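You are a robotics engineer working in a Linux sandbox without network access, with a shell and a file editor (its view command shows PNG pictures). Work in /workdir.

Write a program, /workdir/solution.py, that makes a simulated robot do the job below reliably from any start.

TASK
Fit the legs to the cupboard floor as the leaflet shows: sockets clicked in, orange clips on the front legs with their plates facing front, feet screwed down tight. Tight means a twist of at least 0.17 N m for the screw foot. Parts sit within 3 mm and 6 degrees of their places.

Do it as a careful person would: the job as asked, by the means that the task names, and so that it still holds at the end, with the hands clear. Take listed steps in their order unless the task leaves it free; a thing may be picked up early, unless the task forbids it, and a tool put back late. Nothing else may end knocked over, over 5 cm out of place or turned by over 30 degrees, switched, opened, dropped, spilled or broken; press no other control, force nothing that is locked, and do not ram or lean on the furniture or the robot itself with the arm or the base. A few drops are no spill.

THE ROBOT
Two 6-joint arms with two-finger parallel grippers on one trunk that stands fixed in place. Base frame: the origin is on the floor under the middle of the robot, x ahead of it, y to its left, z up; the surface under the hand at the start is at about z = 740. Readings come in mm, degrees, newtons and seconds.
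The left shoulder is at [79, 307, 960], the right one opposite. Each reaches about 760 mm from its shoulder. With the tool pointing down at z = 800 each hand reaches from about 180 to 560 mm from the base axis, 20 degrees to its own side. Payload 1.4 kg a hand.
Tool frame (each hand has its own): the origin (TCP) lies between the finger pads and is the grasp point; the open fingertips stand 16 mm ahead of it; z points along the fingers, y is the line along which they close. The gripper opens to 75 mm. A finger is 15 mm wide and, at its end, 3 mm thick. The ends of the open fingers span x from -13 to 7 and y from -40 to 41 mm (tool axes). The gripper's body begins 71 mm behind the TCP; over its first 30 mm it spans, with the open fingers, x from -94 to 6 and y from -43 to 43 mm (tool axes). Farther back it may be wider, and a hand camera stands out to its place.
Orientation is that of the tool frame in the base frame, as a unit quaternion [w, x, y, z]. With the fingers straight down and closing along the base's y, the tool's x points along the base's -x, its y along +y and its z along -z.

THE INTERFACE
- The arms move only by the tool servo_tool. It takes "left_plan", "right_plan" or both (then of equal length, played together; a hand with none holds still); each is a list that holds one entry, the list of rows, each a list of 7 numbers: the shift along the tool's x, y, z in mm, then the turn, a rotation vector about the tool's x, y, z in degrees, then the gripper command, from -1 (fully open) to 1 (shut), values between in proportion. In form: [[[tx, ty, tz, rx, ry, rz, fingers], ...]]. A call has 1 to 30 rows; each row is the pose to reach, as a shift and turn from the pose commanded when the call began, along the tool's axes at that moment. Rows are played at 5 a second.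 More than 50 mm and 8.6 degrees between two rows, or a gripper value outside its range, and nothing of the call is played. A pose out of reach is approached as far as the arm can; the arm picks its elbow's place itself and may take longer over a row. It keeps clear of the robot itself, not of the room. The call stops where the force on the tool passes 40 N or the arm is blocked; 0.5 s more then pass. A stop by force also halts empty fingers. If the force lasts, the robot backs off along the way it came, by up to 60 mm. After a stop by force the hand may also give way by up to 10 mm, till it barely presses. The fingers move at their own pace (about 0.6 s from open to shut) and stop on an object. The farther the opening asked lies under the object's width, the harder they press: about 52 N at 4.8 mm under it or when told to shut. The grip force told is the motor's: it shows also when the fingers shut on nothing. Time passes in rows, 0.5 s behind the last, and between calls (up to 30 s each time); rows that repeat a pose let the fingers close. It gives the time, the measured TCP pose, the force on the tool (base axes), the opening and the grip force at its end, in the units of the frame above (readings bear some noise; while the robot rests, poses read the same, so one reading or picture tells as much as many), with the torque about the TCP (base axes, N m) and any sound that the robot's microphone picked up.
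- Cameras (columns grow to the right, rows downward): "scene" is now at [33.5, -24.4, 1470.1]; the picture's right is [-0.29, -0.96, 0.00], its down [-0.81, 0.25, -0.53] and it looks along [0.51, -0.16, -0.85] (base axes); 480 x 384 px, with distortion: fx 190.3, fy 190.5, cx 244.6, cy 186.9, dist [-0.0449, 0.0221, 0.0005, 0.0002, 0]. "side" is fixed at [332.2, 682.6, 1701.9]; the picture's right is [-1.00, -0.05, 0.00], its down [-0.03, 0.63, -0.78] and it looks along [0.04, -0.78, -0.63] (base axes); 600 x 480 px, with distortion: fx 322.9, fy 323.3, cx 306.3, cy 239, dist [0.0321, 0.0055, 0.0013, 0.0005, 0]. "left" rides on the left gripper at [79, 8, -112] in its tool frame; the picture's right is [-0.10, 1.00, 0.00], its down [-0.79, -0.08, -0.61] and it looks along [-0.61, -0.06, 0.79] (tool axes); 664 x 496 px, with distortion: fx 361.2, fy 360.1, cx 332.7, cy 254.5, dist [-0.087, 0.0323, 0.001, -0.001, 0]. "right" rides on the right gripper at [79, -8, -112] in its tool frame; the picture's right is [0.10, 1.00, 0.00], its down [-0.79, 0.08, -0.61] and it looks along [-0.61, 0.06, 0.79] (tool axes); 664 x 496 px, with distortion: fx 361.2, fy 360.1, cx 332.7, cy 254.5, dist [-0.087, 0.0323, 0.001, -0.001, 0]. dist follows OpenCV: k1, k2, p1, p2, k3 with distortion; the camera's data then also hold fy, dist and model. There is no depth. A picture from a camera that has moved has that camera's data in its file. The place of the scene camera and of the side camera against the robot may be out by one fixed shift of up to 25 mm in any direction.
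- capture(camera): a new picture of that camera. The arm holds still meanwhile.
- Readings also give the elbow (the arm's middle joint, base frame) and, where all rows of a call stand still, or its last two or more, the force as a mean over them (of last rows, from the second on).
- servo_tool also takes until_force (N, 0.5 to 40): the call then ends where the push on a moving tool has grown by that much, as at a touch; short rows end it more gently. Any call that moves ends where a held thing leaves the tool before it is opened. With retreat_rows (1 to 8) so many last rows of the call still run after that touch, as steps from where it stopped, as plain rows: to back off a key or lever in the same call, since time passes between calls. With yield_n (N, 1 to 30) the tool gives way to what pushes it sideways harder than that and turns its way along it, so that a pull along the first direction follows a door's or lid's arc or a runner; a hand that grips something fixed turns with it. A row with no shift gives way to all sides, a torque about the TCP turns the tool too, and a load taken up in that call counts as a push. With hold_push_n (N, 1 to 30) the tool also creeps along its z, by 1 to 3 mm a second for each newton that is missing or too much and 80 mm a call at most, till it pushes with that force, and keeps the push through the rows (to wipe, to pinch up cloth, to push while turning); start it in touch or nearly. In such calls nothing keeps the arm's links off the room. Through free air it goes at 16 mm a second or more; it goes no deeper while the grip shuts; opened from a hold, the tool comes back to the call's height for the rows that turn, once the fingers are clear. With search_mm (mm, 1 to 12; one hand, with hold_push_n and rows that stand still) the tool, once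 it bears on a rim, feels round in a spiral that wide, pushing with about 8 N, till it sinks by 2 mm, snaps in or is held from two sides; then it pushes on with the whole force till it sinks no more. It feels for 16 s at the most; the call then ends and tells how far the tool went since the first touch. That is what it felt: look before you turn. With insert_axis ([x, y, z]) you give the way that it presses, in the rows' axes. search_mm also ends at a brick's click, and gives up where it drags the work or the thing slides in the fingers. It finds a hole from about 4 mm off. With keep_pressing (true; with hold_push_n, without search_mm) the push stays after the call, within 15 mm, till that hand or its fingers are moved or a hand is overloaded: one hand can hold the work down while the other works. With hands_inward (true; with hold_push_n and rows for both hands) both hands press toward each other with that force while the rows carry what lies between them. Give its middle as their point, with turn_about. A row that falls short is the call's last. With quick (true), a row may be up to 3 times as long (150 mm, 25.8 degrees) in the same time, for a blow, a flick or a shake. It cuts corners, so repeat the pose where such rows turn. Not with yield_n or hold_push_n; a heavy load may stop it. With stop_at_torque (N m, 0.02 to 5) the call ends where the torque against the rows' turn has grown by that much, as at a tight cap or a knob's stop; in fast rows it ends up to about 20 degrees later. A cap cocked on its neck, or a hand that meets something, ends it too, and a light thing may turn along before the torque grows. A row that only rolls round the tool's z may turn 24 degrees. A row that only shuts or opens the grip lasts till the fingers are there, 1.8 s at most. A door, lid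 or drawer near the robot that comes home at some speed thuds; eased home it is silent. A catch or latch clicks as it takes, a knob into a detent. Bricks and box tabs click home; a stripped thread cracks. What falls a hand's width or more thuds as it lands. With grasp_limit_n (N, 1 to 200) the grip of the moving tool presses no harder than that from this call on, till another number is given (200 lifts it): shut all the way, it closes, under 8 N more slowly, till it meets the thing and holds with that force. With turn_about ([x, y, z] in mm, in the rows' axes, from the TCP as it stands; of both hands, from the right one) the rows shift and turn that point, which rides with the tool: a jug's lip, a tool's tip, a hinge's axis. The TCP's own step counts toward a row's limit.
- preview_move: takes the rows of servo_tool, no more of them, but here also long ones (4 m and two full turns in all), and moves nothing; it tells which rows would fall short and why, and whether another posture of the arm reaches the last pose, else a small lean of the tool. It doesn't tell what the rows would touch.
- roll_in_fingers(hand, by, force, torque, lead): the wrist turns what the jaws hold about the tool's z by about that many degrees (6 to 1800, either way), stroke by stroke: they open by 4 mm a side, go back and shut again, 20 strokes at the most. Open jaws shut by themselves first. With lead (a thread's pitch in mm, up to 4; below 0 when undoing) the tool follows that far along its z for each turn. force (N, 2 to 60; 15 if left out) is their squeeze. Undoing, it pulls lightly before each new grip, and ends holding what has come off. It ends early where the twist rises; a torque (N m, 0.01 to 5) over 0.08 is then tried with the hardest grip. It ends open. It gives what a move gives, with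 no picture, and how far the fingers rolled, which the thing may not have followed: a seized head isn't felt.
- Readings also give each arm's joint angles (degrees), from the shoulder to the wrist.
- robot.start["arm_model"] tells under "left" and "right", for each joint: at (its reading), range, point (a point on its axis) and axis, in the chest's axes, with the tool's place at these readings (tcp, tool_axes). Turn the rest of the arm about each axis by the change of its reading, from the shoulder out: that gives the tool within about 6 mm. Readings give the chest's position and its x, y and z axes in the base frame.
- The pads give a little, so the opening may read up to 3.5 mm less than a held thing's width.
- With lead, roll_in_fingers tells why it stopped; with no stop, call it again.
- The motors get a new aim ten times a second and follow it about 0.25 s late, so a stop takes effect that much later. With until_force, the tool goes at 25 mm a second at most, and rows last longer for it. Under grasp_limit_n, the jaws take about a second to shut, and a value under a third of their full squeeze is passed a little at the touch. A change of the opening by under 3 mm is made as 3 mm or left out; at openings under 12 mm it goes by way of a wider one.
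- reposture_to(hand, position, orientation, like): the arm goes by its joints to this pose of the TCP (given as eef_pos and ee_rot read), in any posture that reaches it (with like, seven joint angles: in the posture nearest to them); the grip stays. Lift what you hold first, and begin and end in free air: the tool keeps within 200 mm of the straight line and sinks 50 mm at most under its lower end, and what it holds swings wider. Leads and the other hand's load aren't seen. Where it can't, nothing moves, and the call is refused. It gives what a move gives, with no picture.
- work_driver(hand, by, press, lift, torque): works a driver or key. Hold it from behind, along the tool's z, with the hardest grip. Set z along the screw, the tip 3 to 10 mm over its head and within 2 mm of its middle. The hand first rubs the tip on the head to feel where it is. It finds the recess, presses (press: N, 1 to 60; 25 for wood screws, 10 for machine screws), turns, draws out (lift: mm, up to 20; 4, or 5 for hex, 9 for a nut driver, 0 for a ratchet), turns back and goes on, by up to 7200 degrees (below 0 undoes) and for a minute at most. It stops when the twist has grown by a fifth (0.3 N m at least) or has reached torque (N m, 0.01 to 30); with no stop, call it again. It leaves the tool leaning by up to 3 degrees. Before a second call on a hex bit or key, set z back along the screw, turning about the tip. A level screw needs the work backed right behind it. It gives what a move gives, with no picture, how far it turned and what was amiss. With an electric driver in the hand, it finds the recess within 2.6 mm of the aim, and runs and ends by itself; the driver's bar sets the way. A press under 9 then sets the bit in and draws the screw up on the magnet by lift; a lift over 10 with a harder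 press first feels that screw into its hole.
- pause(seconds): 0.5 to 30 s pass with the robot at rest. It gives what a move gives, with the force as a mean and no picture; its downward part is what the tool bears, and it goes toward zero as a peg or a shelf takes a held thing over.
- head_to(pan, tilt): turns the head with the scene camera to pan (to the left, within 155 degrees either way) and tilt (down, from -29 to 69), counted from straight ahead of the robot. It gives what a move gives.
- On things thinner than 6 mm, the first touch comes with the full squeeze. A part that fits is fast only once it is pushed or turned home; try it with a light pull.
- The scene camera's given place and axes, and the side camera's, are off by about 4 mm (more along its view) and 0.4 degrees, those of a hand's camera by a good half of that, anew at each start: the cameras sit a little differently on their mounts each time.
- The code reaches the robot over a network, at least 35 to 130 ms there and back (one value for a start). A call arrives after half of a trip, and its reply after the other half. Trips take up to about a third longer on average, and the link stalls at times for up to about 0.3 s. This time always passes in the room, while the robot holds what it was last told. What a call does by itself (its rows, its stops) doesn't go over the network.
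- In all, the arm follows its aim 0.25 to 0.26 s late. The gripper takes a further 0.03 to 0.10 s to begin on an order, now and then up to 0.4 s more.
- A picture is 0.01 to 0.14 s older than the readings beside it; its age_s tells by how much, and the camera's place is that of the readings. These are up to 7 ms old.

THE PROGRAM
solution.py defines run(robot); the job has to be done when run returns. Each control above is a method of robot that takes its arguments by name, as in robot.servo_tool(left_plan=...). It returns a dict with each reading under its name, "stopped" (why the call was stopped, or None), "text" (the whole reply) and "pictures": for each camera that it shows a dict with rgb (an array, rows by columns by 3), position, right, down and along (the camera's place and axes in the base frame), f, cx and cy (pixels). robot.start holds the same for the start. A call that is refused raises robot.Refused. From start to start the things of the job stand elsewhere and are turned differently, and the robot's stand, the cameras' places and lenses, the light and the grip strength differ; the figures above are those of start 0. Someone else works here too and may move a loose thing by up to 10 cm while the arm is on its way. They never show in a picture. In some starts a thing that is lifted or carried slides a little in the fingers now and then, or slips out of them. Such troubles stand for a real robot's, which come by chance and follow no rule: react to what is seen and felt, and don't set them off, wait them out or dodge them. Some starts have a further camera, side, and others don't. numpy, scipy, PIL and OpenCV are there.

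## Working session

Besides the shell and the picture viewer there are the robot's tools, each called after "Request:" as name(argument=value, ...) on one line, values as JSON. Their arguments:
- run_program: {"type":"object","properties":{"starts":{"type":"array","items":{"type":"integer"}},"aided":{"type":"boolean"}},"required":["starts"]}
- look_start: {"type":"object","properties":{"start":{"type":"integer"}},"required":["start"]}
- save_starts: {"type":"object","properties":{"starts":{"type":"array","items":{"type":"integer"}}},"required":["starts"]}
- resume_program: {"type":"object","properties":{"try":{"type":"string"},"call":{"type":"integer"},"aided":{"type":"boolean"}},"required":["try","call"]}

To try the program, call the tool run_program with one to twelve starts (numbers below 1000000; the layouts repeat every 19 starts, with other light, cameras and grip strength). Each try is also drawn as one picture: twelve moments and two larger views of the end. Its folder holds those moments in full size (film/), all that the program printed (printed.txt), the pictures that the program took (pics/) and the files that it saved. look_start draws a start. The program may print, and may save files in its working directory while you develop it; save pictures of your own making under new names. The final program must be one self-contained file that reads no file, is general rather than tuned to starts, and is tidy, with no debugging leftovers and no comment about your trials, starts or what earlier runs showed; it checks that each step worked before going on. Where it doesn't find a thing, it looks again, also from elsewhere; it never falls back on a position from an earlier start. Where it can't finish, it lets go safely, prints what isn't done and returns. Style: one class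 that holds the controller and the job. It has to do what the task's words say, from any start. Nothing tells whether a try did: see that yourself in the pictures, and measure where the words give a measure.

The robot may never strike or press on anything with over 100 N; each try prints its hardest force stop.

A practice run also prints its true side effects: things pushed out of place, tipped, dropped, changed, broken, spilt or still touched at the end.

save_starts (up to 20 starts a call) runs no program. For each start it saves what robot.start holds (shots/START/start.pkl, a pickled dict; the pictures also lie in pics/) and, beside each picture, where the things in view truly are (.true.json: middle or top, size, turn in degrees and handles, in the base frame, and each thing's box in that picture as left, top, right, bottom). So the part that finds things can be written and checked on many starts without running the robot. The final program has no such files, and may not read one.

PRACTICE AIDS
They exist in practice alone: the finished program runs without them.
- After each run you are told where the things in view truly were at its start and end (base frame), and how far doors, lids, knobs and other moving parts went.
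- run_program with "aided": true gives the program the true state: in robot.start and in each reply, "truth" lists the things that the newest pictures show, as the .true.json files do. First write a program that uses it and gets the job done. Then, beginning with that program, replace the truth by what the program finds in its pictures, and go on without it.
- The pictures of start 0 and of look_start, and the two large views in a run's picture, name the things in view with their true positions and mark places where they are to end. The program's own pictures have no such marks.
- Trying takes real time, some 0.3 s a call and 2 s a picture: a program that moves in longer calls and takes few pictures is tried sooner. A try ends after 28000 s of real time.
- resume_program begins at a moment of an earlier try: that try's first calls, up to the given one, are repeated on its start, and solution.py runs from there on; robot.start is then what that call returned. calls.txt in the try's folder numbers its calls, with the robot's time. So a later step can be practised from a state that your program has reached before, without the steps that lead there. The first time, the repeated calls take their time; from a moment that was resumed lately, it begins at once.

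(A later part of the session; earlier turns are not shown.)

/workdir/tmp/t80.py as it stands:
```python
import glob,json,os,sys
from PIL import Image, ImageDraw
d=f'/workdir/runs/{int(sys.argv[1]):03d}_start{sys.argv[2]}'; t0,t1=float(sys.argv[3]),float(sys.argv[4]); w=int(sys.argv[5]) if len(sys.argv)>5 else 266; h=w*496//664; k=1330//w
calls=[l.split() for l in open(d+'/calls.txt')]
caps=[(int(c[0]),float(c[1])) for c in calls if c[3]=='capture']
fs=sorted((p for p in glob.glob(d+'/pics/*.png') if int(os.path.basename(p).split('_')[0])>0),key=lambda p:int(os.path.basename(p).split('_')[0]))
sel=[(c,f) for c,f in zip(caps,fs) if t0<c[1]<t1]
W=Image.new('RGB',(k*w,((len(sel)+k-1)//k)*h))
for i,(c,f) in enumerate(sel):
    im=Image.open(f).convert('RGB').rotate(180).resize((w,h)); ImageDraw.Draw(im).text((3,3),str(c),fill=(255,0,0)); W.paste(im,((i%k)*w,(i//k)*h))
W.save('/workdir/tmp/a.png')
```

```bash
cd /workdir && ls runs/041_start401 && ls runs/041_start401/pics | wc -l && grep -c capture runs/041_start401/calls.txt && cat src/b_parts.py | sed -n 1,170p
```

```text
calls.txt
film
film.png
pics
printed.txt
solution.py
552
272
# ---------------------------------------------------------------- shapes (mm)

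TABLE = 740.0
FLOOR_TOP = TABLE + 18
FLOOR_HALF = (150.3, 130.3)
CORNERS = [(-105.0, -75.0), (105.0, -75.0), (-105.0, 85.0), (105.0, 85.0)]  # the front is at -y
PEGS = [(x, y, 0) for x in (-16, 16) for y in (-16, 16)]
LEAFLET_HALF, LEAFLET_LEAN = 210.0, 28.0
JIG_BOXES = [((-86, 17, 0), (86, 450, 28)), ((-15, -3, 0), (15, 20, 9)), ((-20, 20, 0), (8, 110, 48)),
             ((-60, 105, 0), (100, 450, 110))]
JIG_LEAFLET = (205, 305, 0)  # like the boxes, from the tip of the green tab that holds the neighbouring jig down
PAD = np.array([0.0, 0.0, 8.0])  # the tool point that a gripped part's axis passes through


def circle(radius, z, sides=24):
    a = np.arange(sides) * 2 * np.pi / sides
    r = radius * 2 / (1 + np.cos(np.pi / sides))
    return np.c_[r * np.cos(a), r * np.sin(a), np.full(sides, float(z))]


def rectangle(half_x, half_y, z):
    return np.array([[half_x, half_y, z], [-half_x, half_y, z], [-half_x, -half_y, z], [half_x, -half_y, z]], float)


def turned(*profile):
    return np.concatenate([circle(radius, z) for radius, z in profile])


def box(xs, ys, zs):
    return np.array(list(itertools.product(xs, ys, zs)), float)


def make_shape(tone, solids, marks=(), ground=()):
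    """Convex solids, lines on their tops and lines beneath them; a line run clockwise is dark inside."""
    return Record(tone=tone, solids=list(solids), marks=list(marks), ground=list(ground))


def socket_shape():
    plate = [rectangle(*half, z) for half in ((25.6, 24.6), (24.6, 25.6)) for z in (11, 13.9)]
    plate += [rectangle(24.6, 24.6, z) for z in (10, 14.9)]
    solids = [np.concatenate(plate), turned((18.65, 15), (18.65, 35))]
    return make_shape("dark", solids, [rectangle(11.27, 11.27, 35)[::-1]])


def leg_shape():
    return make_shape("dark", [box((-10.9, 10.9), (-10.9, 10.9), (0, 20)), turned((16, 20), (16, 24.5), (14, 26.5)),
                               turned((13.85, 24), (13.85, 69.5), (12.5, 71.5)), turned((17.45, 31.7), (17.45, 36)),
                               turned((12.25, 71), (12.25, 90), (10.9, 92))])


def clip_shape():
    angles = np.radians(np.linspace(126, 414, 13))
    ring = [np.array([[r * np.cos(a), r * np.sin(a), z] for r in (15, 19) for a in pair for z in (0.1, 15.9)])
            for pair in zip(angles, angles[1:])]
    return make_shape("orange", ring + [box((-7.3, 7.3), (-28, -16), (0.1, 15.9)),
                                        box((-22, 22), (-31, -27.8), (0.1, 15.9))])


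def foot_shape():
    """Against the white floor a foot may be the brighter or the darker."""
    solids = [turned((25, 24), (25, 30.3), (23.8, 32)), turned((17.05, 0), (17.05, 24))]
    return make_shape("either", solids, [circle(23.6, 32)])


def finger_solids(opening):
    lower = [[6.4, 0, 14.8], [-5.7, 0, 14.8], [6.4, 2.3, 14.8], [-5.7, 2.3, 14.8], [-26.6, 3, -11.4]]
    middle = [[-26.6, 0, -11.4], [6.4, 7.2, -11.4], [6.4, 0, -11.4]]
    upper = [[-74.3, 0.8, -46.2], [6.4, 21.7, -46.2], [6.4, 1, -46.2]]
    return [(np.array(corners) + [0, opening / 2, 0]) * [1, side, 1]
            for side in (-1, 1) for corners in (lower + middle, middle + upper)]


def gripper_solids(opening):
    half = opening / 2 + 25
    body = [box((-80, 6.4), (-half, half), (-70, -50)), box((-80, 6.4), (-50, 50), (-110, -70))]
    return finger_solids(opening) + body


def gripper_points(opening):
    """Points over the outside of the hand, its camera and the wrist."""
    points = []
    for share in np.linspace(0, 1, 7):
        z, back = 16 - 61 * share, -6 - 75 * share
        for x, side in itertools.product(np.linspace(back, 6.5, 2 + int(4 * share)), (-1, 1)):
            points += [[x, side * opening / 2, z], [x, side * (opening / 2 + 3 + 24 * share ** 1.5), z]]
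    half = opening / 2 + 35
    points = [points, box(np.linspace(-94, 6, 6), np.linspace(-half, half, 8), (-50,)),
              box((-94, -44, 6), (-half, half), (-68,)), box((-94, -44, 6), (-45, 45), (-95,)),
              box((10, 28, 46, 64), (-8, 8), (-114,)), box((70, 88, 100), (-22, 0, 22), (-130, -104))]
    points += [circle(r, z, 8) + [-44, 0, 0] for r, z in ((34, -120), (55, -150), (75, -180))]
    return np.concatenate(points)


def probes(*rings):
    """Pairs of points just inside and outside a part's outline; x is toward the camera."""
    pairs = [[(r * np.cos(a), r * np.sin(a), z) for r in (inner, outer)]
             for z, inner, outer, degrees in rings for a in np.radians(degrees)]
    return np.array(pairs)


def make_kind(name, shape, rough=None, extras=(), **facts):
    """A kind of part as it stands upright.

    rough: its shape from afar; extras: solids left out of the shape; tiers: radii and tops that it stays within;
    width, grip: its width and height where the pads take it; period: its symmetry in degrees, 0 if round;
    seat: its height over the floor's top when home; travel: the way from first touch to there;
    hover: the gap left for a look; push: the force (N) that brings it home; slack: how far off it still goes in.
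    """
    return Record(name=name, shape=shape, rough=rough or shape, solids=shape.solids + list(extras), tilt=0, spin=0,
                  rise=facts["height"] - facts["grip"] + 26, **facts)


def dropped(name, tilt, righted, spin=0, flats=15, marks=(), **changes):
    """A kind of part as it may rest after a fall: spun about its own axis, then tilted.

    Let go at the tilt righted, it rolls on toward upright. The fingers can take it every flats degrees round it.
    """
    kind = KINDS[name]
    pegs = [turned((3.9, 0), (3.9, 10)) + peg for peg in PEGS if name == "socket"]
    bare = make_shape(kind.shape.tone, kind.shape.solids + pegs, kind.shape.marks if 0 < tilt < 45 else marks)
    facts = dict(vars(kind), tilt=tilt, spin=spin, rough=bare, probes=FALLEN_PROBES)
    if tilt:
        facts.update(shape=bare, righted=righted, flats=flats, rise=48, period=kind.period if tilt == 180 else 360,
                     tiers=[(max(kind.height / 2, 35), kind.height / 2 + 24)])
    return Record(**{**facts, **changes})


def resting(kind, tilt, spin=0):
    """Pose of a part that is spun and tilted by so much and touches the ground under its middle."""
    tilted = pose(turn(0, tilt) @ turn(2, spin)) @ shift(z=-kind.height / 2)
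    return shift(z=-apply(tilted, np.concatenate(kind.solids))[:, 2].min()) @ tilted


KINDS = {kind.name: kind for kind in (
    make_kind("socket", socket_shape(), extras=[box((-20, 20), (-20, 20), (0, 10))], tiers=[(33, 15), (19, 35)],
              count=4, height=35, width=38, opening=62, grip=29, period=90,
              seat=-10, travel=10, hover=25, push=22, slack=1.1,
              probes=probes((13, 20, 42, range(-90, 91, 30)), (35, 8, 38, [140, 180, 220]), (33, 13, 40, [-110, 110]))),
    make_kind("leg", leg_shape(), tiers=[(19, 36), (17, 92)],
              count=4, height=92, width=28, opening=56, grip=56, period=90,
              seat=5, travel=20, hover=25, push=14, slack=1.1,
              probes=probes(*[(z, 6, 22, [-90, 90]) for z in (10, 30, 50, 70, 88)], (92, 3, 21, [160, 200]),
                            (0, 5, 25, [-20, 20]))),
    make_kind("clip", clip_shape(), tiers=[(36, 16)],
              count=2, height=16, width=37, opening=60, grip=12.5, period=360,
              seat=41, travel=56, hover=14, push=14, slack=2.5,
              probes=probes((10, 16, 46, range(0, 360, 30)))),
    make_kind("foot", foot_shape(), rough=make_shape("white", foot_shape().solids[:1]), tiers=[(25, 32)],
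              count=4, height=32, width=50, opening=74, grip=27, period=0,
              seat=74.3, travel=22.7, hover=14, push=8, slack=1.6,
              probes=probes((30, 18, 32, range(90, 271, 30)), (25, 18, 34, range(-60, 61, 30)))))}
FALLEN_PROBES = probes((14, 8, 50, range(0, 360, 30)))
BY_PLATE = dict(grip=12.5, width=51, opening=74, flats=90)
BY_SLEEVE = dict(grip=10, width=34, opening=62, marks=[circle(17, 0), circle(13, 0)])
DROPPED = [dropped("socket", 108, 30, **BY_PLATE), dropped("socket", 180, 112, **BY_PLATE),
           dropped("socket", 63, 15, **BY_PLATE), dropped("socket", 131, 100, 45, **BY_PLATE),
           dropped("socket", 160, 105, **BY_PLATE), dropped("socket", 12, 0),
           *(dropped("socket", 33, 0, spin) for spin in (0, 30, 60)),
           dropped("leg", 95.5, 0, grip=50), dropped("clip", 90, 30, grip=8, flats=180),
           dropped("foot", 0, 0), dropped("foot", 20, 0), dropped("foot", 72, 20),
           dropped("foot", 180, 100, **BY_SLEEVE), dropped("foot", 157, 100, **BY_SLEEVE)]
THREAD_START, THREAD_PITCH = 15.7, 4.0  # a foot rests this far over its seat before it is turned
PLATE_TOP, PLATE_PLAY = (0, -29.4, 16), 2.0  # a clip's plate, and the degrees of play it has between shut fingers
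```

View /workdir/runs/041_start401/film.png

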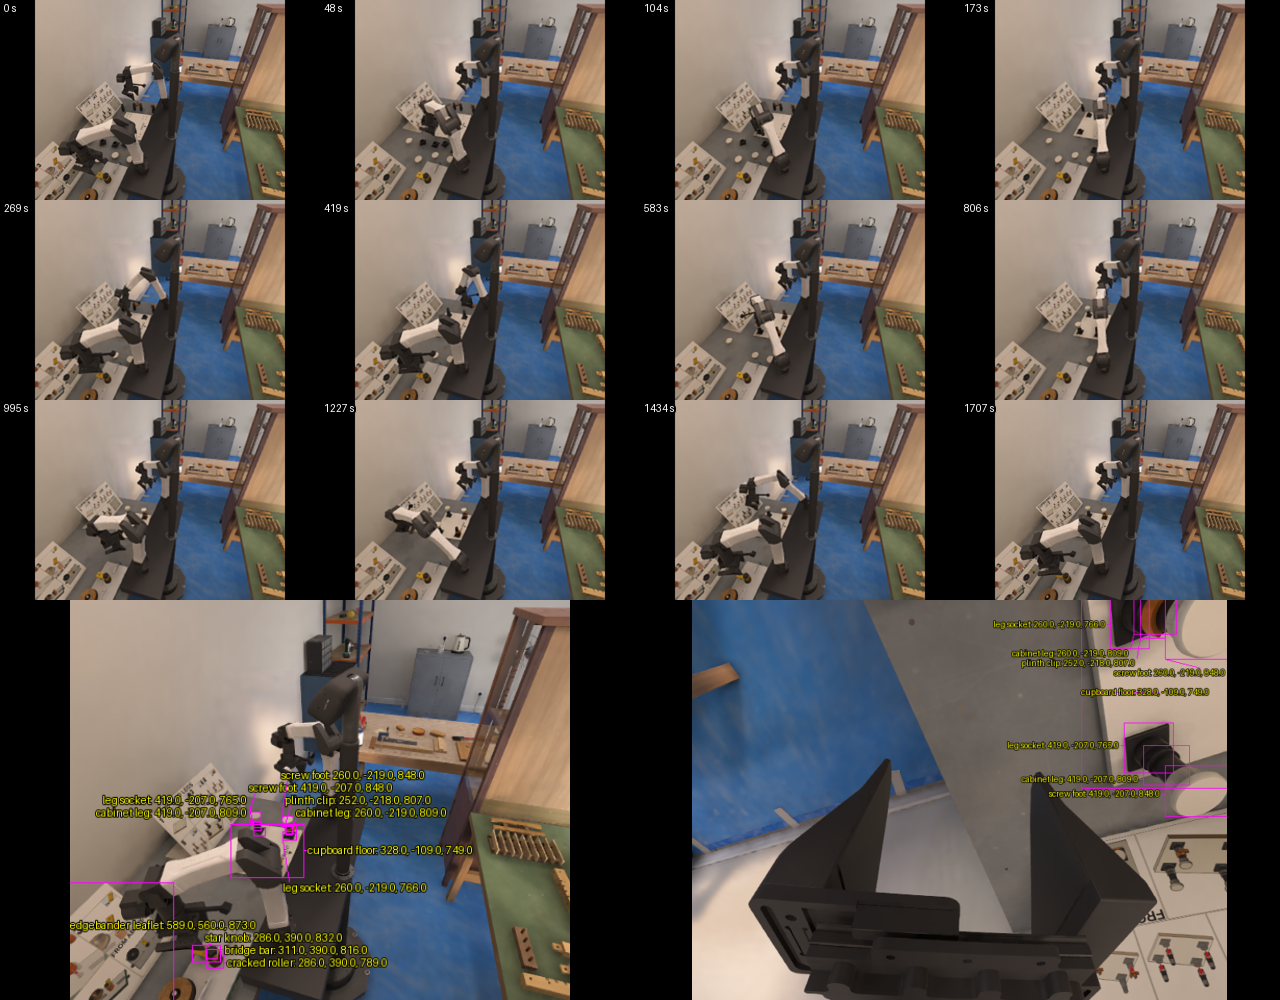

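```bash
cd /workdir && grep capture runs/041_start401/calls.txt | awk '{print $2}' | tr '\n' ' ' | cut -c1-3000 | tail -c 1100; echo; grep -n "SHELF\|SHADE" src/a_geom.py src/c_vision.py; cat src/c_vision.py | sed -n 1,230p
```

```text
0 764.6 775.7 794.2 798.2 805.7 806.6 817.7 831.8 833.6 846.1 858.7 872.1 884.8 897.8 911.6 924.8 937.1 949.5 961.0 978.5 982.3 989.1 996.1 1002.3 1014.3 1018.8 1022.4 1025.4 1028.9 1032.1 1036.4 1041.5 1051.7 1071.5 1076.0 1079.5 1082.5 1086.0 1089.2 1093.3 1098.8 1111.4 1115.5 1118.3 1120.5 1123.7 1126.8 1130.5 1135.3 1141.9 1154.6 1161.7 1167.7 1174.5 1178.4 1184.6 1188.7 1191.8 1194.8 1199.3 1206.0 1216.9 1220.7 1226.7 1230.8 1233.8 1237.0 1241.4 1248.1 1259.1 1263.5 1267.1 1270.6 1274.2 1277.5 1282.0 1287.7 1299.6 1304.1 1307.8 1311.0 1314.7 1317.0 1321.0 1327.3 1340.8 1345.3 1348.7 1351.9 1355.4 1358.6 1362.9 1367.8 1374.4 1387.0 1391.5 1395.0 1398.0 1401.9 1405.1 1409.2 1414.0 1424.7 1428.7 1431.5 1433.6 1436.9 1440.0 1443.6 1448.4 1455.5 1467.7 1471.8 1474.7 1476.7 1480.0 1483.2 1486.8 1491.5 1502.4 1506.3 1512.8 1516.9 1520.0 1523.0 1527.5 1534.2 1544.2 1548.1 1554.0 1558.2 1561.2 1564.3 1568.8 1575.4 1585.4 1589.7 1593.4 1596.7 1600.5 1603.7 1608.2 1614.5 1625.6 1630.0 1633.7 1636.9 1640.5 1643.4 1647.4 1653.7 1666.2 1670.7 1674.1 1677.2 1680.6 1683.9 1688.2 1693.1 1698.5 

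src/a_geom.py:19:SHELF_EDGE = (163, 0, 857)  # on the upper front edge of the robot's own shelf, which carries the arms
src/a_geom.py:20:SHADE_REACH = 215  # nearer to the shelf than this, a part may stand in its shadow
src/a_geom.py:21:SHELF_LOW, SHELF_HIGH = (-200, -470, 810), (168, 470, 861)  # the box round it that the hands keep out of
src/a_geom.py:109:    return np.min([to_box(points, SHELF_LOW, SHELF_HIGH)] + [to_post(points, 60, y, 68, 1060) for y in (-300, 300)], 0)
src/a_geom.py:114:    reaches = [(z - eyes[..., 2]) / np.minimum(sights[..., 2], -1e-6) for z in (SHELF_LOW[2], SHELF_HIGH[2])]
src/a_geom.py:115:    gaps = [np.where(reach > 0, eyes[..., 0] + reach * sights[..., 0] - SHELF_HIGH[0], np.inf) for reach in reaches]
src/a_geom.py:122:    tools[..., 0, 3] += np.clip(SHELF_HIGH[0] + 40 - tools[..., 0, 3], 0, rise)
# ---------------------------------------------------------------- pictures


def make_view(picture):
    rgb = cv2.GaussianBlur(picture["rgb"].astype(np.float32), (0, 0), 0.8)
    grey = rgb.mean(2)
    lit = rgb[grey > np.percentile(grey, 40)]
    rgb /= np.median(lit / (lit.mean(1, keepdims=True) + 1), 0)
    red, green, blue = rgb.transpose(2, 0, 1)
    return Record(grey=grey, orange=(red - blue) / np.median(lit), size=np.array(grey.shape[::-1]),
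                  green=np.argwhere((green > 1.3 * red + 4) & (green > 1.03 * blue))[:, ::-1],
                  focal=np.array([picture["f"], picture["fy"]]), dist=picture["dist"],
                  centre=np.array([picture["cx"], picture["cy"]]), robot=np.zeros(grey.shape, np.uint8))


def distort(view, flat):
    """Pixels of points on the plane one unit ahead of the camera."""
    flat = np.clip(flat, -2, 2)
    x, y = flat[..., 0], flat[..., 1]
    k1, k2, p1, p2, _ = view.dist
    r2 = x * x + y * y
    scale = 1 + r2 * (k1 + k2 * r2)
    bent = np.stack([x * scale + 2 * p1 * x * y + p2 * (r2 + 2 * x * x),
                     y * scale + 2 * p2 * x * y + p1 * (r2 + 2 * y * y)], -1)
    return bent * view.focal + view.centre


def flatten(points):
    return points[..., :2] / np.maximum(points[..., 2:], 1e-3)


def project(view, points):
    return distort(view, flatten(points))


def rays(view, pixels):
    flat = (pixels - view.centre) / view.focal
    for _ in range(8):
        flat = flat + (pixels - distort(view, flat)) / view.focal
    return np.concatenate([flat, np.ones_like(flat[..., :1])], -1)


def sample(image, pixels):
    return map_coordinates(image, [pixels[..., 1], pixels[..., 0]], order=1, mode="nearest")


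def usable(view, mask, pixels, border=3):
    """Which pixels lie in the picture and off the mask."""
    inside = np.all((pixels >= border) & (pixels < view.size - 1 - border), -1)
    at = np.clip(np.rint(pixels), 0, view.size - 1).astype(int)
    return inside & (mask[at[..., 1], at[..., 0]] == 0)


def hull_of(flat):
    return cv2.convexHull((flat * 1000).astype(np.float32), returnPoints=False)[:, 0]


def paint(view, mask, solids, to_camera, margin):
    """Marks convex solids in a mask, grown by margin pixels."""
    for corners in solids:
        points = apply(to_camera, corners)
        points = points[points[:, 2] > 10]
        if len(points) < 3:
            continue
        flat = flatten(points)
        ring = flat[hull_of(flat)]
        steps = np.linspace(0, 1, 4, endpoint=False)[:, None]
        ring = (ring[:, None] + steps * (np.roll(ring, -1, 0) - ring)[:, None]).reshape(-1, 2)
        polygon = np.rint(distort(view, ring) * 8).astype(np.int32)
        cv2.fillPoly(mask, [polygon], 1, shift=3)
        if margin:
            cv2.polylines(mask, [polygon], True, 1, 2 * margin + 1, shift=3)
    return mask


def shelf_mask(view):
    """The pixels that the robot's own shelf covers."""
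    pixels = np.stack(np.meshgrid(*(np.arange(2, size, 4.0) for size in view.size)), -1)
    covered = shelf_gap(view.camera[:3, 3], rays(view, pixels) @ view.camera[:3, :3].T) < 0
    return cv2.resize(covered.astype(np.uint8), view.grey.shape[::-1], interpolation=cv2.INTER_NEAREST)


def along_ring(ring, to_camera, view, spacing):
    """Points spread round a closed line, about spacing pixels apart, and their directions."""
    seen = apply(to_camera, ring)
    sides = np.roll(ring, -1, 0) - ring
    flat = np.clip(flatten(seen), -2, 2)
    lengths = np.linalg.norm(np.roll(flat, -1, 0) - flat, axis=1) * view.focal[0] + 1e-9
    ends = np.cumsum(lengths)
    marks = np.arange(spacing / 2, ends[-1], spacing)
    side = np.searchsorted(ends, marks)
    share = 1 - (ends[side] - marks) / lengths[side]
    directions = sides[side] / np.linalg.norm(sides[side], axis=1, keepdims=True)
    return ring[side] + share[:, None] * sides[side], directions


def outline(view, shape, to_camera, mask, spacing=3.0):
    """Visible edge points of a shape: model points, pixels, and normals toward the brighter side."""
    rings, hulls = [], []
    for corners in shape.solids:
        seen = apply(to_camera, corners)
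        if seen[:, 2].min() > 20:
            order = hull_of(flatten(seen))
            rings.append(corners[order])
            hulls.append(flatten(seen)[order])
    found = [along_ring(r, to_camera, view, spacing) for r in rings + shape.ground + shape.marks]
    if not found:
        return np.zeros((0, 3)), np.zeros((0, 2)), np.zeros((0, 2))
    owner = np.concatenate([np.full(len(f[0]), i) for i, f in enumerate(found)])
    points, directions = (np.concatenate(part) for part in zip(*found))
    pixels = project(view, apply(to_camera, points))
    keep = usable(view, mask, pixels)
    points, directions, pixels, owner = points[keep], directions[keep], pixels[keep], owner[keep]
    ahead = project(view, apply(to_camera, points + 0.1 * directions)) - pixels
    normals = np.c_[ahead[:, 1], -ahead[:, 0]] / (np.linalg.norm(ahead, axis=1, keepdims=True) + 1e-12)
    outside = flatten(apply(to_camera, points)) + normals / view.focal
    hidden = np.zeros(len(points), bool)
    for i, hull in enumerate(hulls):
        sides = np.roll(hull, -1, 0) - hull
        offsets = outside[:, None] - hull
        hidden |= np.all(sides[:, 0] * offsets[..., 1] - sides[:, 1] * offsets[..., 0] > 0, 1) & (owner != i)
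    hidden &= owner < len(rings) + len(shape.ground)
    if shape.tone != "dark":
        normals[owner < len(rings)] *= -1
    return points[~hidden], pixels[~hidden], normals[~hidden]


def contrast_of(view, tone, front, back):
    """How much brighter (for orange parts, more orange) the picture is at the front pixels than at the back."""
    if tone == "orange":
        return 0.6 * (sample(view.orange, front) - sample(view.orange, back))
    front, back = sample(view.grey, front), sample(view.grey, back)
    contrast = (front - back) / (np.maximum(front, back).max(-1, keepdims=True) + 8)
    return np.abs(contrast) if tone == "either" else contrast


def find_edges(view, tone, pixels, normals, reach):
    """Offset of the best edge along each normal, and its contrast."""
    offsets = np.arange(-reach, reach + 0.25, 0.5)
    spots = pixels[:, None] + offsets[:, None] * normals[:, None]
    steps = contrast_of(view, tone, spots + normals[:, None], spots - normals[:, None])
    peak = (steps[:, 1:-1] >= steps[:, :-2]) & (steps[:, 1:-1] > steps[:, 2:])
    merit = np.where(peak, steps[:, 1:-1] * (1 - 0.6 * (offsets[1:-1] / reach) ** 2), -1)
    best, rows = merit.argmax(1), np.arange(len(pixels))
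    a, b, c = (steps[rows, best + i] for i in range(3))
    fine = 0.25 * (a - c) / np.minimum(a - 2 * b + c, -1e-9)
    return offsets[best + 1] + np.clip(fine, -0.25, 0.25), np.where(merit[rows, best] > 0, b, 0)


def fit_shape(view, shape, place, covariance, mask, start=None, reaches=(7, 5, 3, 2.5, 2.5)):
    """Fits x so that the shape at the camera-frame pose place(x) lies on the picture's edges."""
    prior = np.linalg.inv(covariance)
    x = np.zeros(len(prior)) if start is None else np.array(start, float)
    unseen = Record(x=x, covariance=covariance, support=0.0, count=0, to_camera=place(x))
    for reach in reaches:
        points, pixels, normals = outline(view, shape, place(x), mask)
        if len(points) < 12:
            return unseen
        offsets, contrast = find_edges(view, shape.tone, pixels, normals, reach)
        slopes = np.stack([np.sum((project(view, apply(place(x + d), points)) - pixels) * normals, 1)
                           for d in 1e-3 * np.eye(len(x))], 1) / 1e-3
        trust = np.clip((contrast - 0.02) / 0.08, 0, 1)
        step = np.zeros(len(x))
        for scale in np.array([1, 0.5, 0.25, 0.2]) * reach:
            weights = trust / (1 + ((offsets - slopes @ step) / scale) ** 2) ** 2 / 0.7 ** 2
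            information = prior + slopes.T @ (weights[:, None] * slopes)
            step = np.linalg.solve(information, slopes.T @ (weights * offsets) - prior @ x)
        x = x + step
    support = np.mean((np.abs(offsets - slopes @ step) < 1.0) & (contrast > 0.03))
    return Record(x=x, covariance=np.linalg.inv(information), support=support, count=len(points), to_camera=place(x))


def slide_shape(view, shape, to_camera, mask, reach):
    """Slides a shape's outline over the picture; gives the best match and the pose that goes with it."""
    _, pixels, normals = outline(view, shape, to_camera, mask, 5.0)
    if len(pixels) < 8:
        return -1.0, to_camera
    span = np.arange(-reach, reach + 1, 2.0)
    shifts = np.stack(np.meshgrid(span, span), -1).reshape(-1, 1, 2)
    spots = (pixels + shifts)[:, :, None]
    steps = contrast_of(view, shape.tone, spots + 1.5 * normals[:, None], spots - 1.5 * normals[:, None])[..., 0]
    scores = np.clip(steps, -0.1, 0.15).mean(1) * (1 - 0.1 * np.sum(shifts[:, 0] ** 2, 1) / reach ** 2)
    best = scores.argmax()
    return scores[best], shift(*(shifts[best, 0] / view.focal * to_camera[2, 3])) @ to_camera


def probe_contrast(view, tone, inside, outside):
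    """Sum of the contrasts between pairs of world points (..., pairs, 3), and how many pairs are in sight."""
    pixels = [project(view, apply(view.from_world, points)) for points in (inside, outside)]
    seen = usable(view, view.robot, pixels[0]) & usable(view, view.robot, pixels[1])
    contrast = np.zeros(seen.shape)
    contrast[seen] = contrast_of(view, tone, *(p[seen][:, None] for p in pixels))[:, 0] * (-1 if tone == "dark" else 1)
    return np.clip(contrast, -0.2, 0.4).sum(-1), seen.sum(-1)


def part_candidates(views, kind, xs, ys):
    """Places on the table or the floor where the views agree on such a part, the best first."""
    cells = np.stack(np.meshgrid(xs, ys, indexing="ij"), -1)
    total, count = np.zeros(cells.shape[:2]), np.zeros(cells.shape[:2])
    for view in views:
        spots = np.dstack([cells, view.ground_height(cells)])
        near = usable(view, view.robot * 0, project(view, apply(view.from_world, spots)), -20)
        toward = view.camera[:3, 3] - spots[near]
        near_enough = np.linalg.norm(toward, axis=1) < 650
        toward = (toward[:, 0] + 1j * toward[:, 1]) / np.hypot(toward[:, 0], toward[:, 1])
        offsets = toward[:, None, None] * (kind.probes[..., 0] + 1j * kind.probes[..., 1])
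        points = np.stack([offsets.real, offsets.imag, kind.probes[..., 2] + 0 * offsets.real], -1)
        points += spots[near][:, None, None]
        contrast, seen = probe_contrast(view, kind.rough.tone, points[:, :, 0], points[:, :, 1])
        total[near] += contrast * near_enough
        count[near] += seen * near_enough
    score = total / (count + 0.7 * len(kind.probes))
    peaks = np.argwhere((score == maximum_filter(score, 7)) & (score > 0.04))
    return [spots[tuple(p)] for p in sorted(peaks, key=lambda p: -score[tuple(p)])]


def sheet_candidates(views, ring, frame, xs, ys, yaws, number):
    """Poses at which a white sheet's outline (a ring in the frame's xy plane) stands out best."""
    shares = (np.arange(7)[:, None] + 0.5) / 7
    sides = np.roll(ring, -1, 0) - ring
    edge = (ring[:, None] + shares * sides[:, None]).reshape(-1, 3)
    outward = np.repeat(np.cross(sides, [0, 0, 1]) / np.linalg.norm(sides, axis=1, keepdims=True), 7, 0)
    cells = np.stack(np.meshgrid(xs, ys, [0.0], indexing="ij"), -1)
    score = np.zeros((len(yaws), len(xs), len(ys)))
    for i, yaw in enumerate(yaws):
        inside, outside = (apply(upright(0, 0, 0, yaw) @ frame, edge + d * outward) + cells for d in (-11, 13))
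        total, count = np.sum([probe_contrast(v, "white", inside, outside) for v in views], 0)
        score[i] = total / (count + 0.5 * len(edge))
    peaks = np.argwhere((score == maximum_filter(score, 5)) & (score > 0.05))
    return [(xs[i], ys[j], yaws[k]) for k, i, j in sorted(peaks, key=lambda p: -score[tuple(p)])[:number]]
```

```bash
cd /workdir && python3 tmp/t80.py 41 401 970 1112 332; cat dev/mk.sh; sed -n 100,173p src/a_geom.py
```

```text
#!/bin/bash
# build a development solution.py from the sources and an experiment file
cd /workdir
{ echo "import sys; sys.path.insert(0,'/workdir/dev')"; echo "from harness import *"; for f in src/[a-z]_*.py; do cat $f; echo; echo; done; cat dev/instr.py; cat $1; } > solution.py
python3 -m py_compile solution.py
    return beyond(*(np.abs(points[..., i] - (low[i] + high[i]) / 2) - (high[i] - low[i]) / 2 for i in range(3)))


def to_post(points, x, y, radius, top):
    return beyond(np.sqrt((points[..., 0] - x) ** 2 + (points[..., 1] - y) ** 2) - radius, points[..., 2] - top)


def to_robot(points):
    """Distance from points to the robot's shelf and the arms' bases."""
    return np.min([to_box(points, SHELF_LOW, SHELF_HIGH)] + [to_post(points, 60, y, 68, 1060) for y in (-300, 300)], 0)


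def shelf_gap(eyes, sights):
    """How far ahead of the robot's shelf these lines of sight pass."""
    reaches = [(z - eyes[..., 2]) / np.minimum(sights[..., 2], -1e-6) for z in (SHELF_LOW[2], SHELF_HIGH[2])]
    gaps = [np.where(reach > 0, eyes[..., 0] + reach * sights[..., 0] - SHELF_HIGH[0], np.inf) for reach in reaches]
    return np.where(sights[..., 2] < 0, np.minimum(*gaps), np.inf)


def lifted(tools, rise):
    """Tool poses raised by rise along the fingers' faces; close to the robot's shelf they also come out from it."""
    tools, across = tools.copy(), tools[..., :3, 1]
    tools[..., 0, 3] += np.clip(SHELF_HIGH[0] + 40 - tools[..., 0, 3], 0, rise)
    tools[..., :3, 3] += rise * ([0, 0, 1] - across[..., 2:] * across)
    return tools


def arm_frames(hand, joints):
    """Frames of the six joints, then of the tool."""
    s, angles = SIDE[hand], np.transpose(joints - JOINT_ZERO)
    links = [((60, -300 * s, 960), 2, s), ((20, 0, 0), 1, 1), ((0, 0, 264), 1, 1),
             ((245, 0, 60), 1, 1), ((0, 0, -74), 0, -s), ((0, 0, 0), 2, -s)]
    frames, m = [], np.eye(4)
    for (offset, axis, sign), angle in zip(links, angles):
        m = m @ pose(turn(axis, sign * angle), offset)
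        frames.append(m)
    return frames + [m @ pose(POINT_DOWN, WRIST_TO_TCP)]


def arm_joints(hand, tool):
    """Joint angles (..., 6) for tool poses (..., 4, 4); NaN where the arm is too short."""
    s = SIDE[hand]
    hand_axes = tool[..., :3, :3] @ POINT_DOWN
    wrist = tool[..., :3, 3] - hand_axes @ WRIST_TO_TCP - [60, -300 * s, 960]
    swing = np.arctan2(wrist[..., 1], wrist[..., 0])
    cos, sin = np.cos(swing)[..., None], np.sin(swing)[..., None]
    ahead = cos * hand_axes[..., 0, :] + sin * hand_axes[..., 1, :]
    across = cos * hand_axes[..., 1, :] - sin * hand_axes[..., 0, :]
    lean = np.arctan2(ahead[..., 2], hand_axes[..., 2, 2])
    sway = -np.arcsin(np.clip(across[..., 2], -1, 1))
    roll = np.arctan2(across[..., 0], across[..., 1])
    x = np.hypot(wrist[..., 0], wrist[..., 1]) - 20 + 74 * np.sin(lean)
    y = wrist[..., 2] + 74 * np.cos(lean)
    forearm = np.hypot(245, 60)
    c = (x * x + y * y - 264 ** 2 - forearm ** 2) / (2 * 264 * forearm)
    bend = np.arccos(np.where(np.abs(c) <= 1, c, np.nan))
    shoulder = np.arctan2(x, y) - np.arctan2(forearm * np.sin(bend), 264 + forearm * c)
    elbow = bend - np.arctan2(245, 60)
    angles = [s * swing, shoulder, elbow, lean - shoulder - elbow, -s * sway, -s * roll]
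    return np.degrees(np.stack(angles, -1)) + JOINT_ZERO


def gravity_torques(hand, frames):
    """Torque (N m) of the links' weight about each joint."""
    s, at = SIDE[hand], [f[:3, 3] for f in frames]
    axes = [frames[0][:3, 2], frames[1][:3, 1], frames[2][:3, 1], frames[3][:3, 1],
            -s * frames[4][:3, 0], -s * frames[5][:3, 2]]
    masses = [(1.5, (at[1] + at[2]) / 2), (1.0, (at[2] + at[3]) / 2), (0.45, (at[3] + at[4]) / 2),
              (0.4, at[4]), (0.7, apply(frames[5], [-8, 0, -70]))]
    torques = np.zeros(6)
    for j in range(1, 6):
        arm = sum(mass * (centre - at[j]) for mass, centre in masses[j - 1:])
        torques[j] = 0.00981 * (arm[0] * axes[j][1] - arm[1] * axes[j][0])
    return torques
```

View /workdir/tmp/a.png

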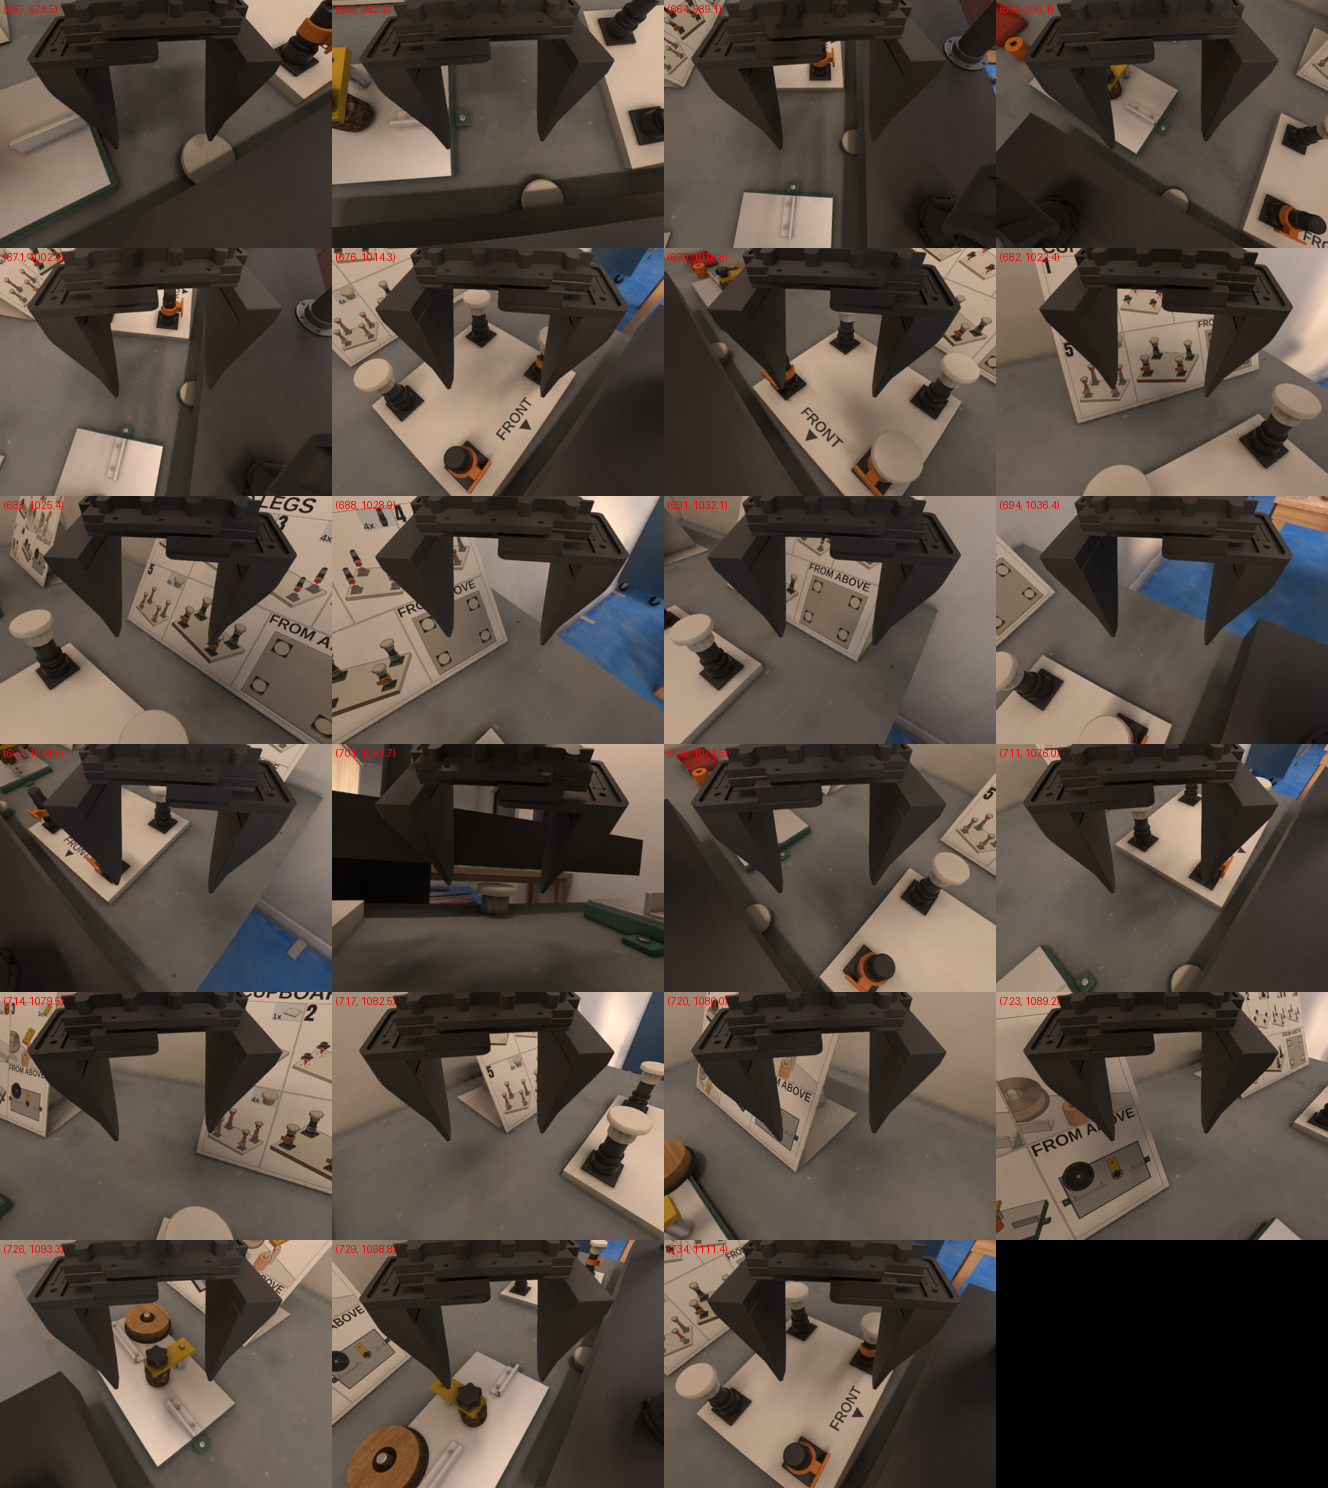

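```bash
cd /workdir && cat dev/sn.py; cat dev/x6.py; cat dev/x10.py; cat dev/x7.py; cat tmp/ed.py; sed -n 1,80p dev/harness.py
```

```text
# reads the snapshots of a try
exec(open('/workdir/dev/off.py').read())
TRUE={'socket':'leg socket','leg':'cabinet leg','clip':'plinth clip','foot':'screw foot','floor':'cupboard floor'}
class Snaps:
    def __init__(s,run,st):
        s.d=rundir(run,st); s.R={}; f=open(s.d+'/snaps.pkl','rb')
        while True:
            try: r=pickle.load(f)
            except EOFError: break
            s.R[r['n']]=r
        s.files=sorted((p for p in glob.glob(s.d+'/pics/*.png') if int(os.path.basename(p).split('_')[0])>0),key=lambda p:int(os.path.basename(p).split('_')[0]))
    def fitter(s,n,when='before'):
        f=LegFitter.__new__(LegFitter); f.__dict__.update(pickle.loads(s.R[n][when])); f.truth=s.R[n]['truth']
        
        if 'leaflet' in f.__dict__: f.leaflets=[] if f.leaflet is None else [f.leaflet]; f.jig=None
        f.__dict__.setdefault('setbacks',0); f.__dict__.setdefault('tried',[])
        for p in f.parts:
            if not hasattr(p,'kind'): p.kind=KINDS[p.name]
        return f
    def at(s,n,when='before'):
        r=s.R[n]; f=s.fitter(n,when); rgb=np.array(Image.open(s.files[n-1]).convert('RGB'))
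        v=make_view(dict(rgb=rgb,**r['cam'])); v.rgb=rgb.astype(np.float32); v.hand,v.joints,v.opening=r['hand'],r['joints'],r['opening']
        v.ground_height=f.ground_height; f.aim(v); return f,v
def true(f,name,near):
    L=[x for x in f.truth or [] if x['name']==TRUE[name]]
    return min(L,key=lambda x:np.linalg.norm(np.array(x['centre'])-near)) if L else None
def run(robot):
    go(LegFitter(Rec(robot)))
def run(robot):
    f=resume(robot,36,201,845)
    f.fit_all('clip')
    for c,target in ((0,9),(1,-10),(0,-7),(1,6)):
        clip=f.fitted('clip',c)
        seat=f.seat; f.seat=lambda n,c: seat(n,c)@upright(0,0,0,target*(n=='clip')); clip.pose=upright(0,0,0,-target)
        f.pinch_plate(clip); del f.seat; clip.pose=upright(0,0,0,0)
        log('FORCED',c,target); clip.done=False
        f.fit_all('clip')
    for h in SIDE: f.park(h)
class Dropper(Rec):
    """lets a carried part go now and then, to exercise the recovery"""
    def servo_tool(s,**k):
        f=s.fitter; h='left' if 'left_plan' in k else 'right'; p=f.held[h]; call=Rec.__getattr__(s,'servo_tool'); rows=k[h+'_plan'][0]
        if p is not None and len(k)==1 and len(rows)>=6 and p.kind is KINDS[p.name] and id(p.spread)!=0:
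            done=sum(q.name==p.name and q.corner is not None for q in f.parts)
            if (p.name,done) in s.todo:
                s.todo.remove((p.name,done)); i=int(s.rng.integers(2,len(rows))); w=1-(p.kind.width+7)/37.5
                part=[list(r) for r in rows[:i+1]]+[list(rows[i])]*2
                part=part[:i]+[r[:6]+[w] for r in part[i:]]
                call(**{h+'_plan':[part[:30]]}); o=call(**{h+'_plan':[[[0.]*6+[1.]]]}); log('DROPPED',p.name,o[h+'_eef_pos'],'#',s.n); return o
        return call(**k)
def run(robot):
    r=Dropper(robot); r.rng=np.random.default_rng(int(abs(sum(robot.start['right_eef_pos'])*10+robot.start['pictures']['left']['rgb'].sum())))
    r.todo=[(n,int(r.rng.integers(KINDS[n].count))) for n in KINDS]
    r.fitter=LegFitter(r); go(r.fitter)
def sub(fn,a,b):
    s=open(fn).read(); assert s.count(a)==1,(fn,a,s.count(a)); open(fn,'w').write(s.replace(a,b))
def cut(fn,a,b,new):
    s=open(fn).read(); assert s.count(a)==1,(fn,a,s.count(a)); i=s.index(a); j=s.index(b,i+1) if b else len(s); open(fn,'w').write(s[:i]+new+s[j:])
A,B,C,D,E=['/workdir/src/'+n+'.py' for n in('a_geom','b_parts','c_vision','d_robot','e_job')]
# development wrapper: logs calls, records replies, replays them offline
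import os,sys,pickle,glob,time,traceback
import numpy as np
from PIL import Image
np.set_printoptions(precision=1,suppress=True,linewidth=200)
LOG=[None]
def log(*a):
    if LOG[0] is None: LOG[0]=open('log.txt','a',buffering=1)
    print(*a,file=LOG[0])
def strip(o):
    o=dict(o); o['pictures']={k:{a:b for a,b in p.items() if a!='rgb'} for k,p in o.get('pictures',{}).items()}; return o
STD=('clock','left_','right_','chest','head','right joints','left joints')
class Rec:
    def __init__(s,r):
        s.r=r; s.base=0; s.start=r.start; s.Refused=r.Refused; s.n=0; s.truth=r.start.get('truth'); s.f=open('calls.pkl','wb'); s.pics=0
        pickle.dump(('start',{},dict(r.start)),s.f)
    def __getattr__(s,name):
        def call(**k):
            try: o=getattr(s.r,name)(**k)
            except s.Refused as e:
                log('REFUSED',name,e); pickle.dump((name,k,str(e)),s.f); s.f.flush(); raise
            s.n+=1; s.truth=o.get('truth',s.truth); pickle.dump((name,k,strip(o)),s.f); s.f.flush(); note(s,name,k,o); return o
        return call
def note(s,name,k,o):
    if name=='capture': s.pics+=1; return
    extra=[l for l in o['text'].split('\n') if not l.startswith(STD) and not l.startswith('truth')]
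    opts={a:(np.round(b,2).tolist() if isinstance(b,(list,float)) else b) for a,b in k.items() if not a.endswith('plan')}
    if extra or opts or o['stopped']:
        h='left' if 'left_plan' in k or k.get('hand')=='left' else 'right'
        log(f'  #{s.n} t={o.get("clock")}',name[:5],h[0],opts,'F',o.get(h+'_contact_force'),'Tz',o.get(h+'_ft_torque',[0]*3)[2],'w',o.get(h+'_gripper_width'),o.get(h+'_grasp_force'),'|',' '.join(extra)[:300])
class Replay:
    class Refused(Exception): pass
    class End(BaseException): pass
    def __init__(s,d,upto=10**9):
        s.f=open(d+'/calls.pkl','rb'); s.start=pickle.load(s.f)[2]; s.n=0; s.truth=s.start.get('truth'); s.upto=upto
        s.files=sorted((p for p in glob.glob(d+'/pics/*.png') if int(os.path.basename(p).split('_')[0])>0),key=lambda p:int(os.path.basename(p).split('_')[0])); s.pics=0
    def __getattr__(s,name):
        def call(**k):
            while True:
                try: n,k0,o=pickle.load(s.f)
                except EOFError: raise s.End()
                if not isinstance(o,str): s.n+=1
                if s.n>s.upto: raise s.End()
                if n==name: break
                print('replay diverged at',s.n,n,name); raise s.End()
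            if isinstance(o,str): raise s.Refused(o)
            for c in o['pictures']: o['pictures'][c]['rgb']=np.array(Image.open(s.files[s.pics]).convert('RGB'))
            s.truth=o.get('truth',s.truth); note(s,name,k,o); return o
        return call
def source():
    return '\n\n'.join(open(f).read() for f in sorted(glob.glob('/workdir/src/[a-z]_*.py')))
def rundir(run,st='*'): return glob.glob(f'/workdir/runs/{int(run):03d}_start{st}')[0]
```

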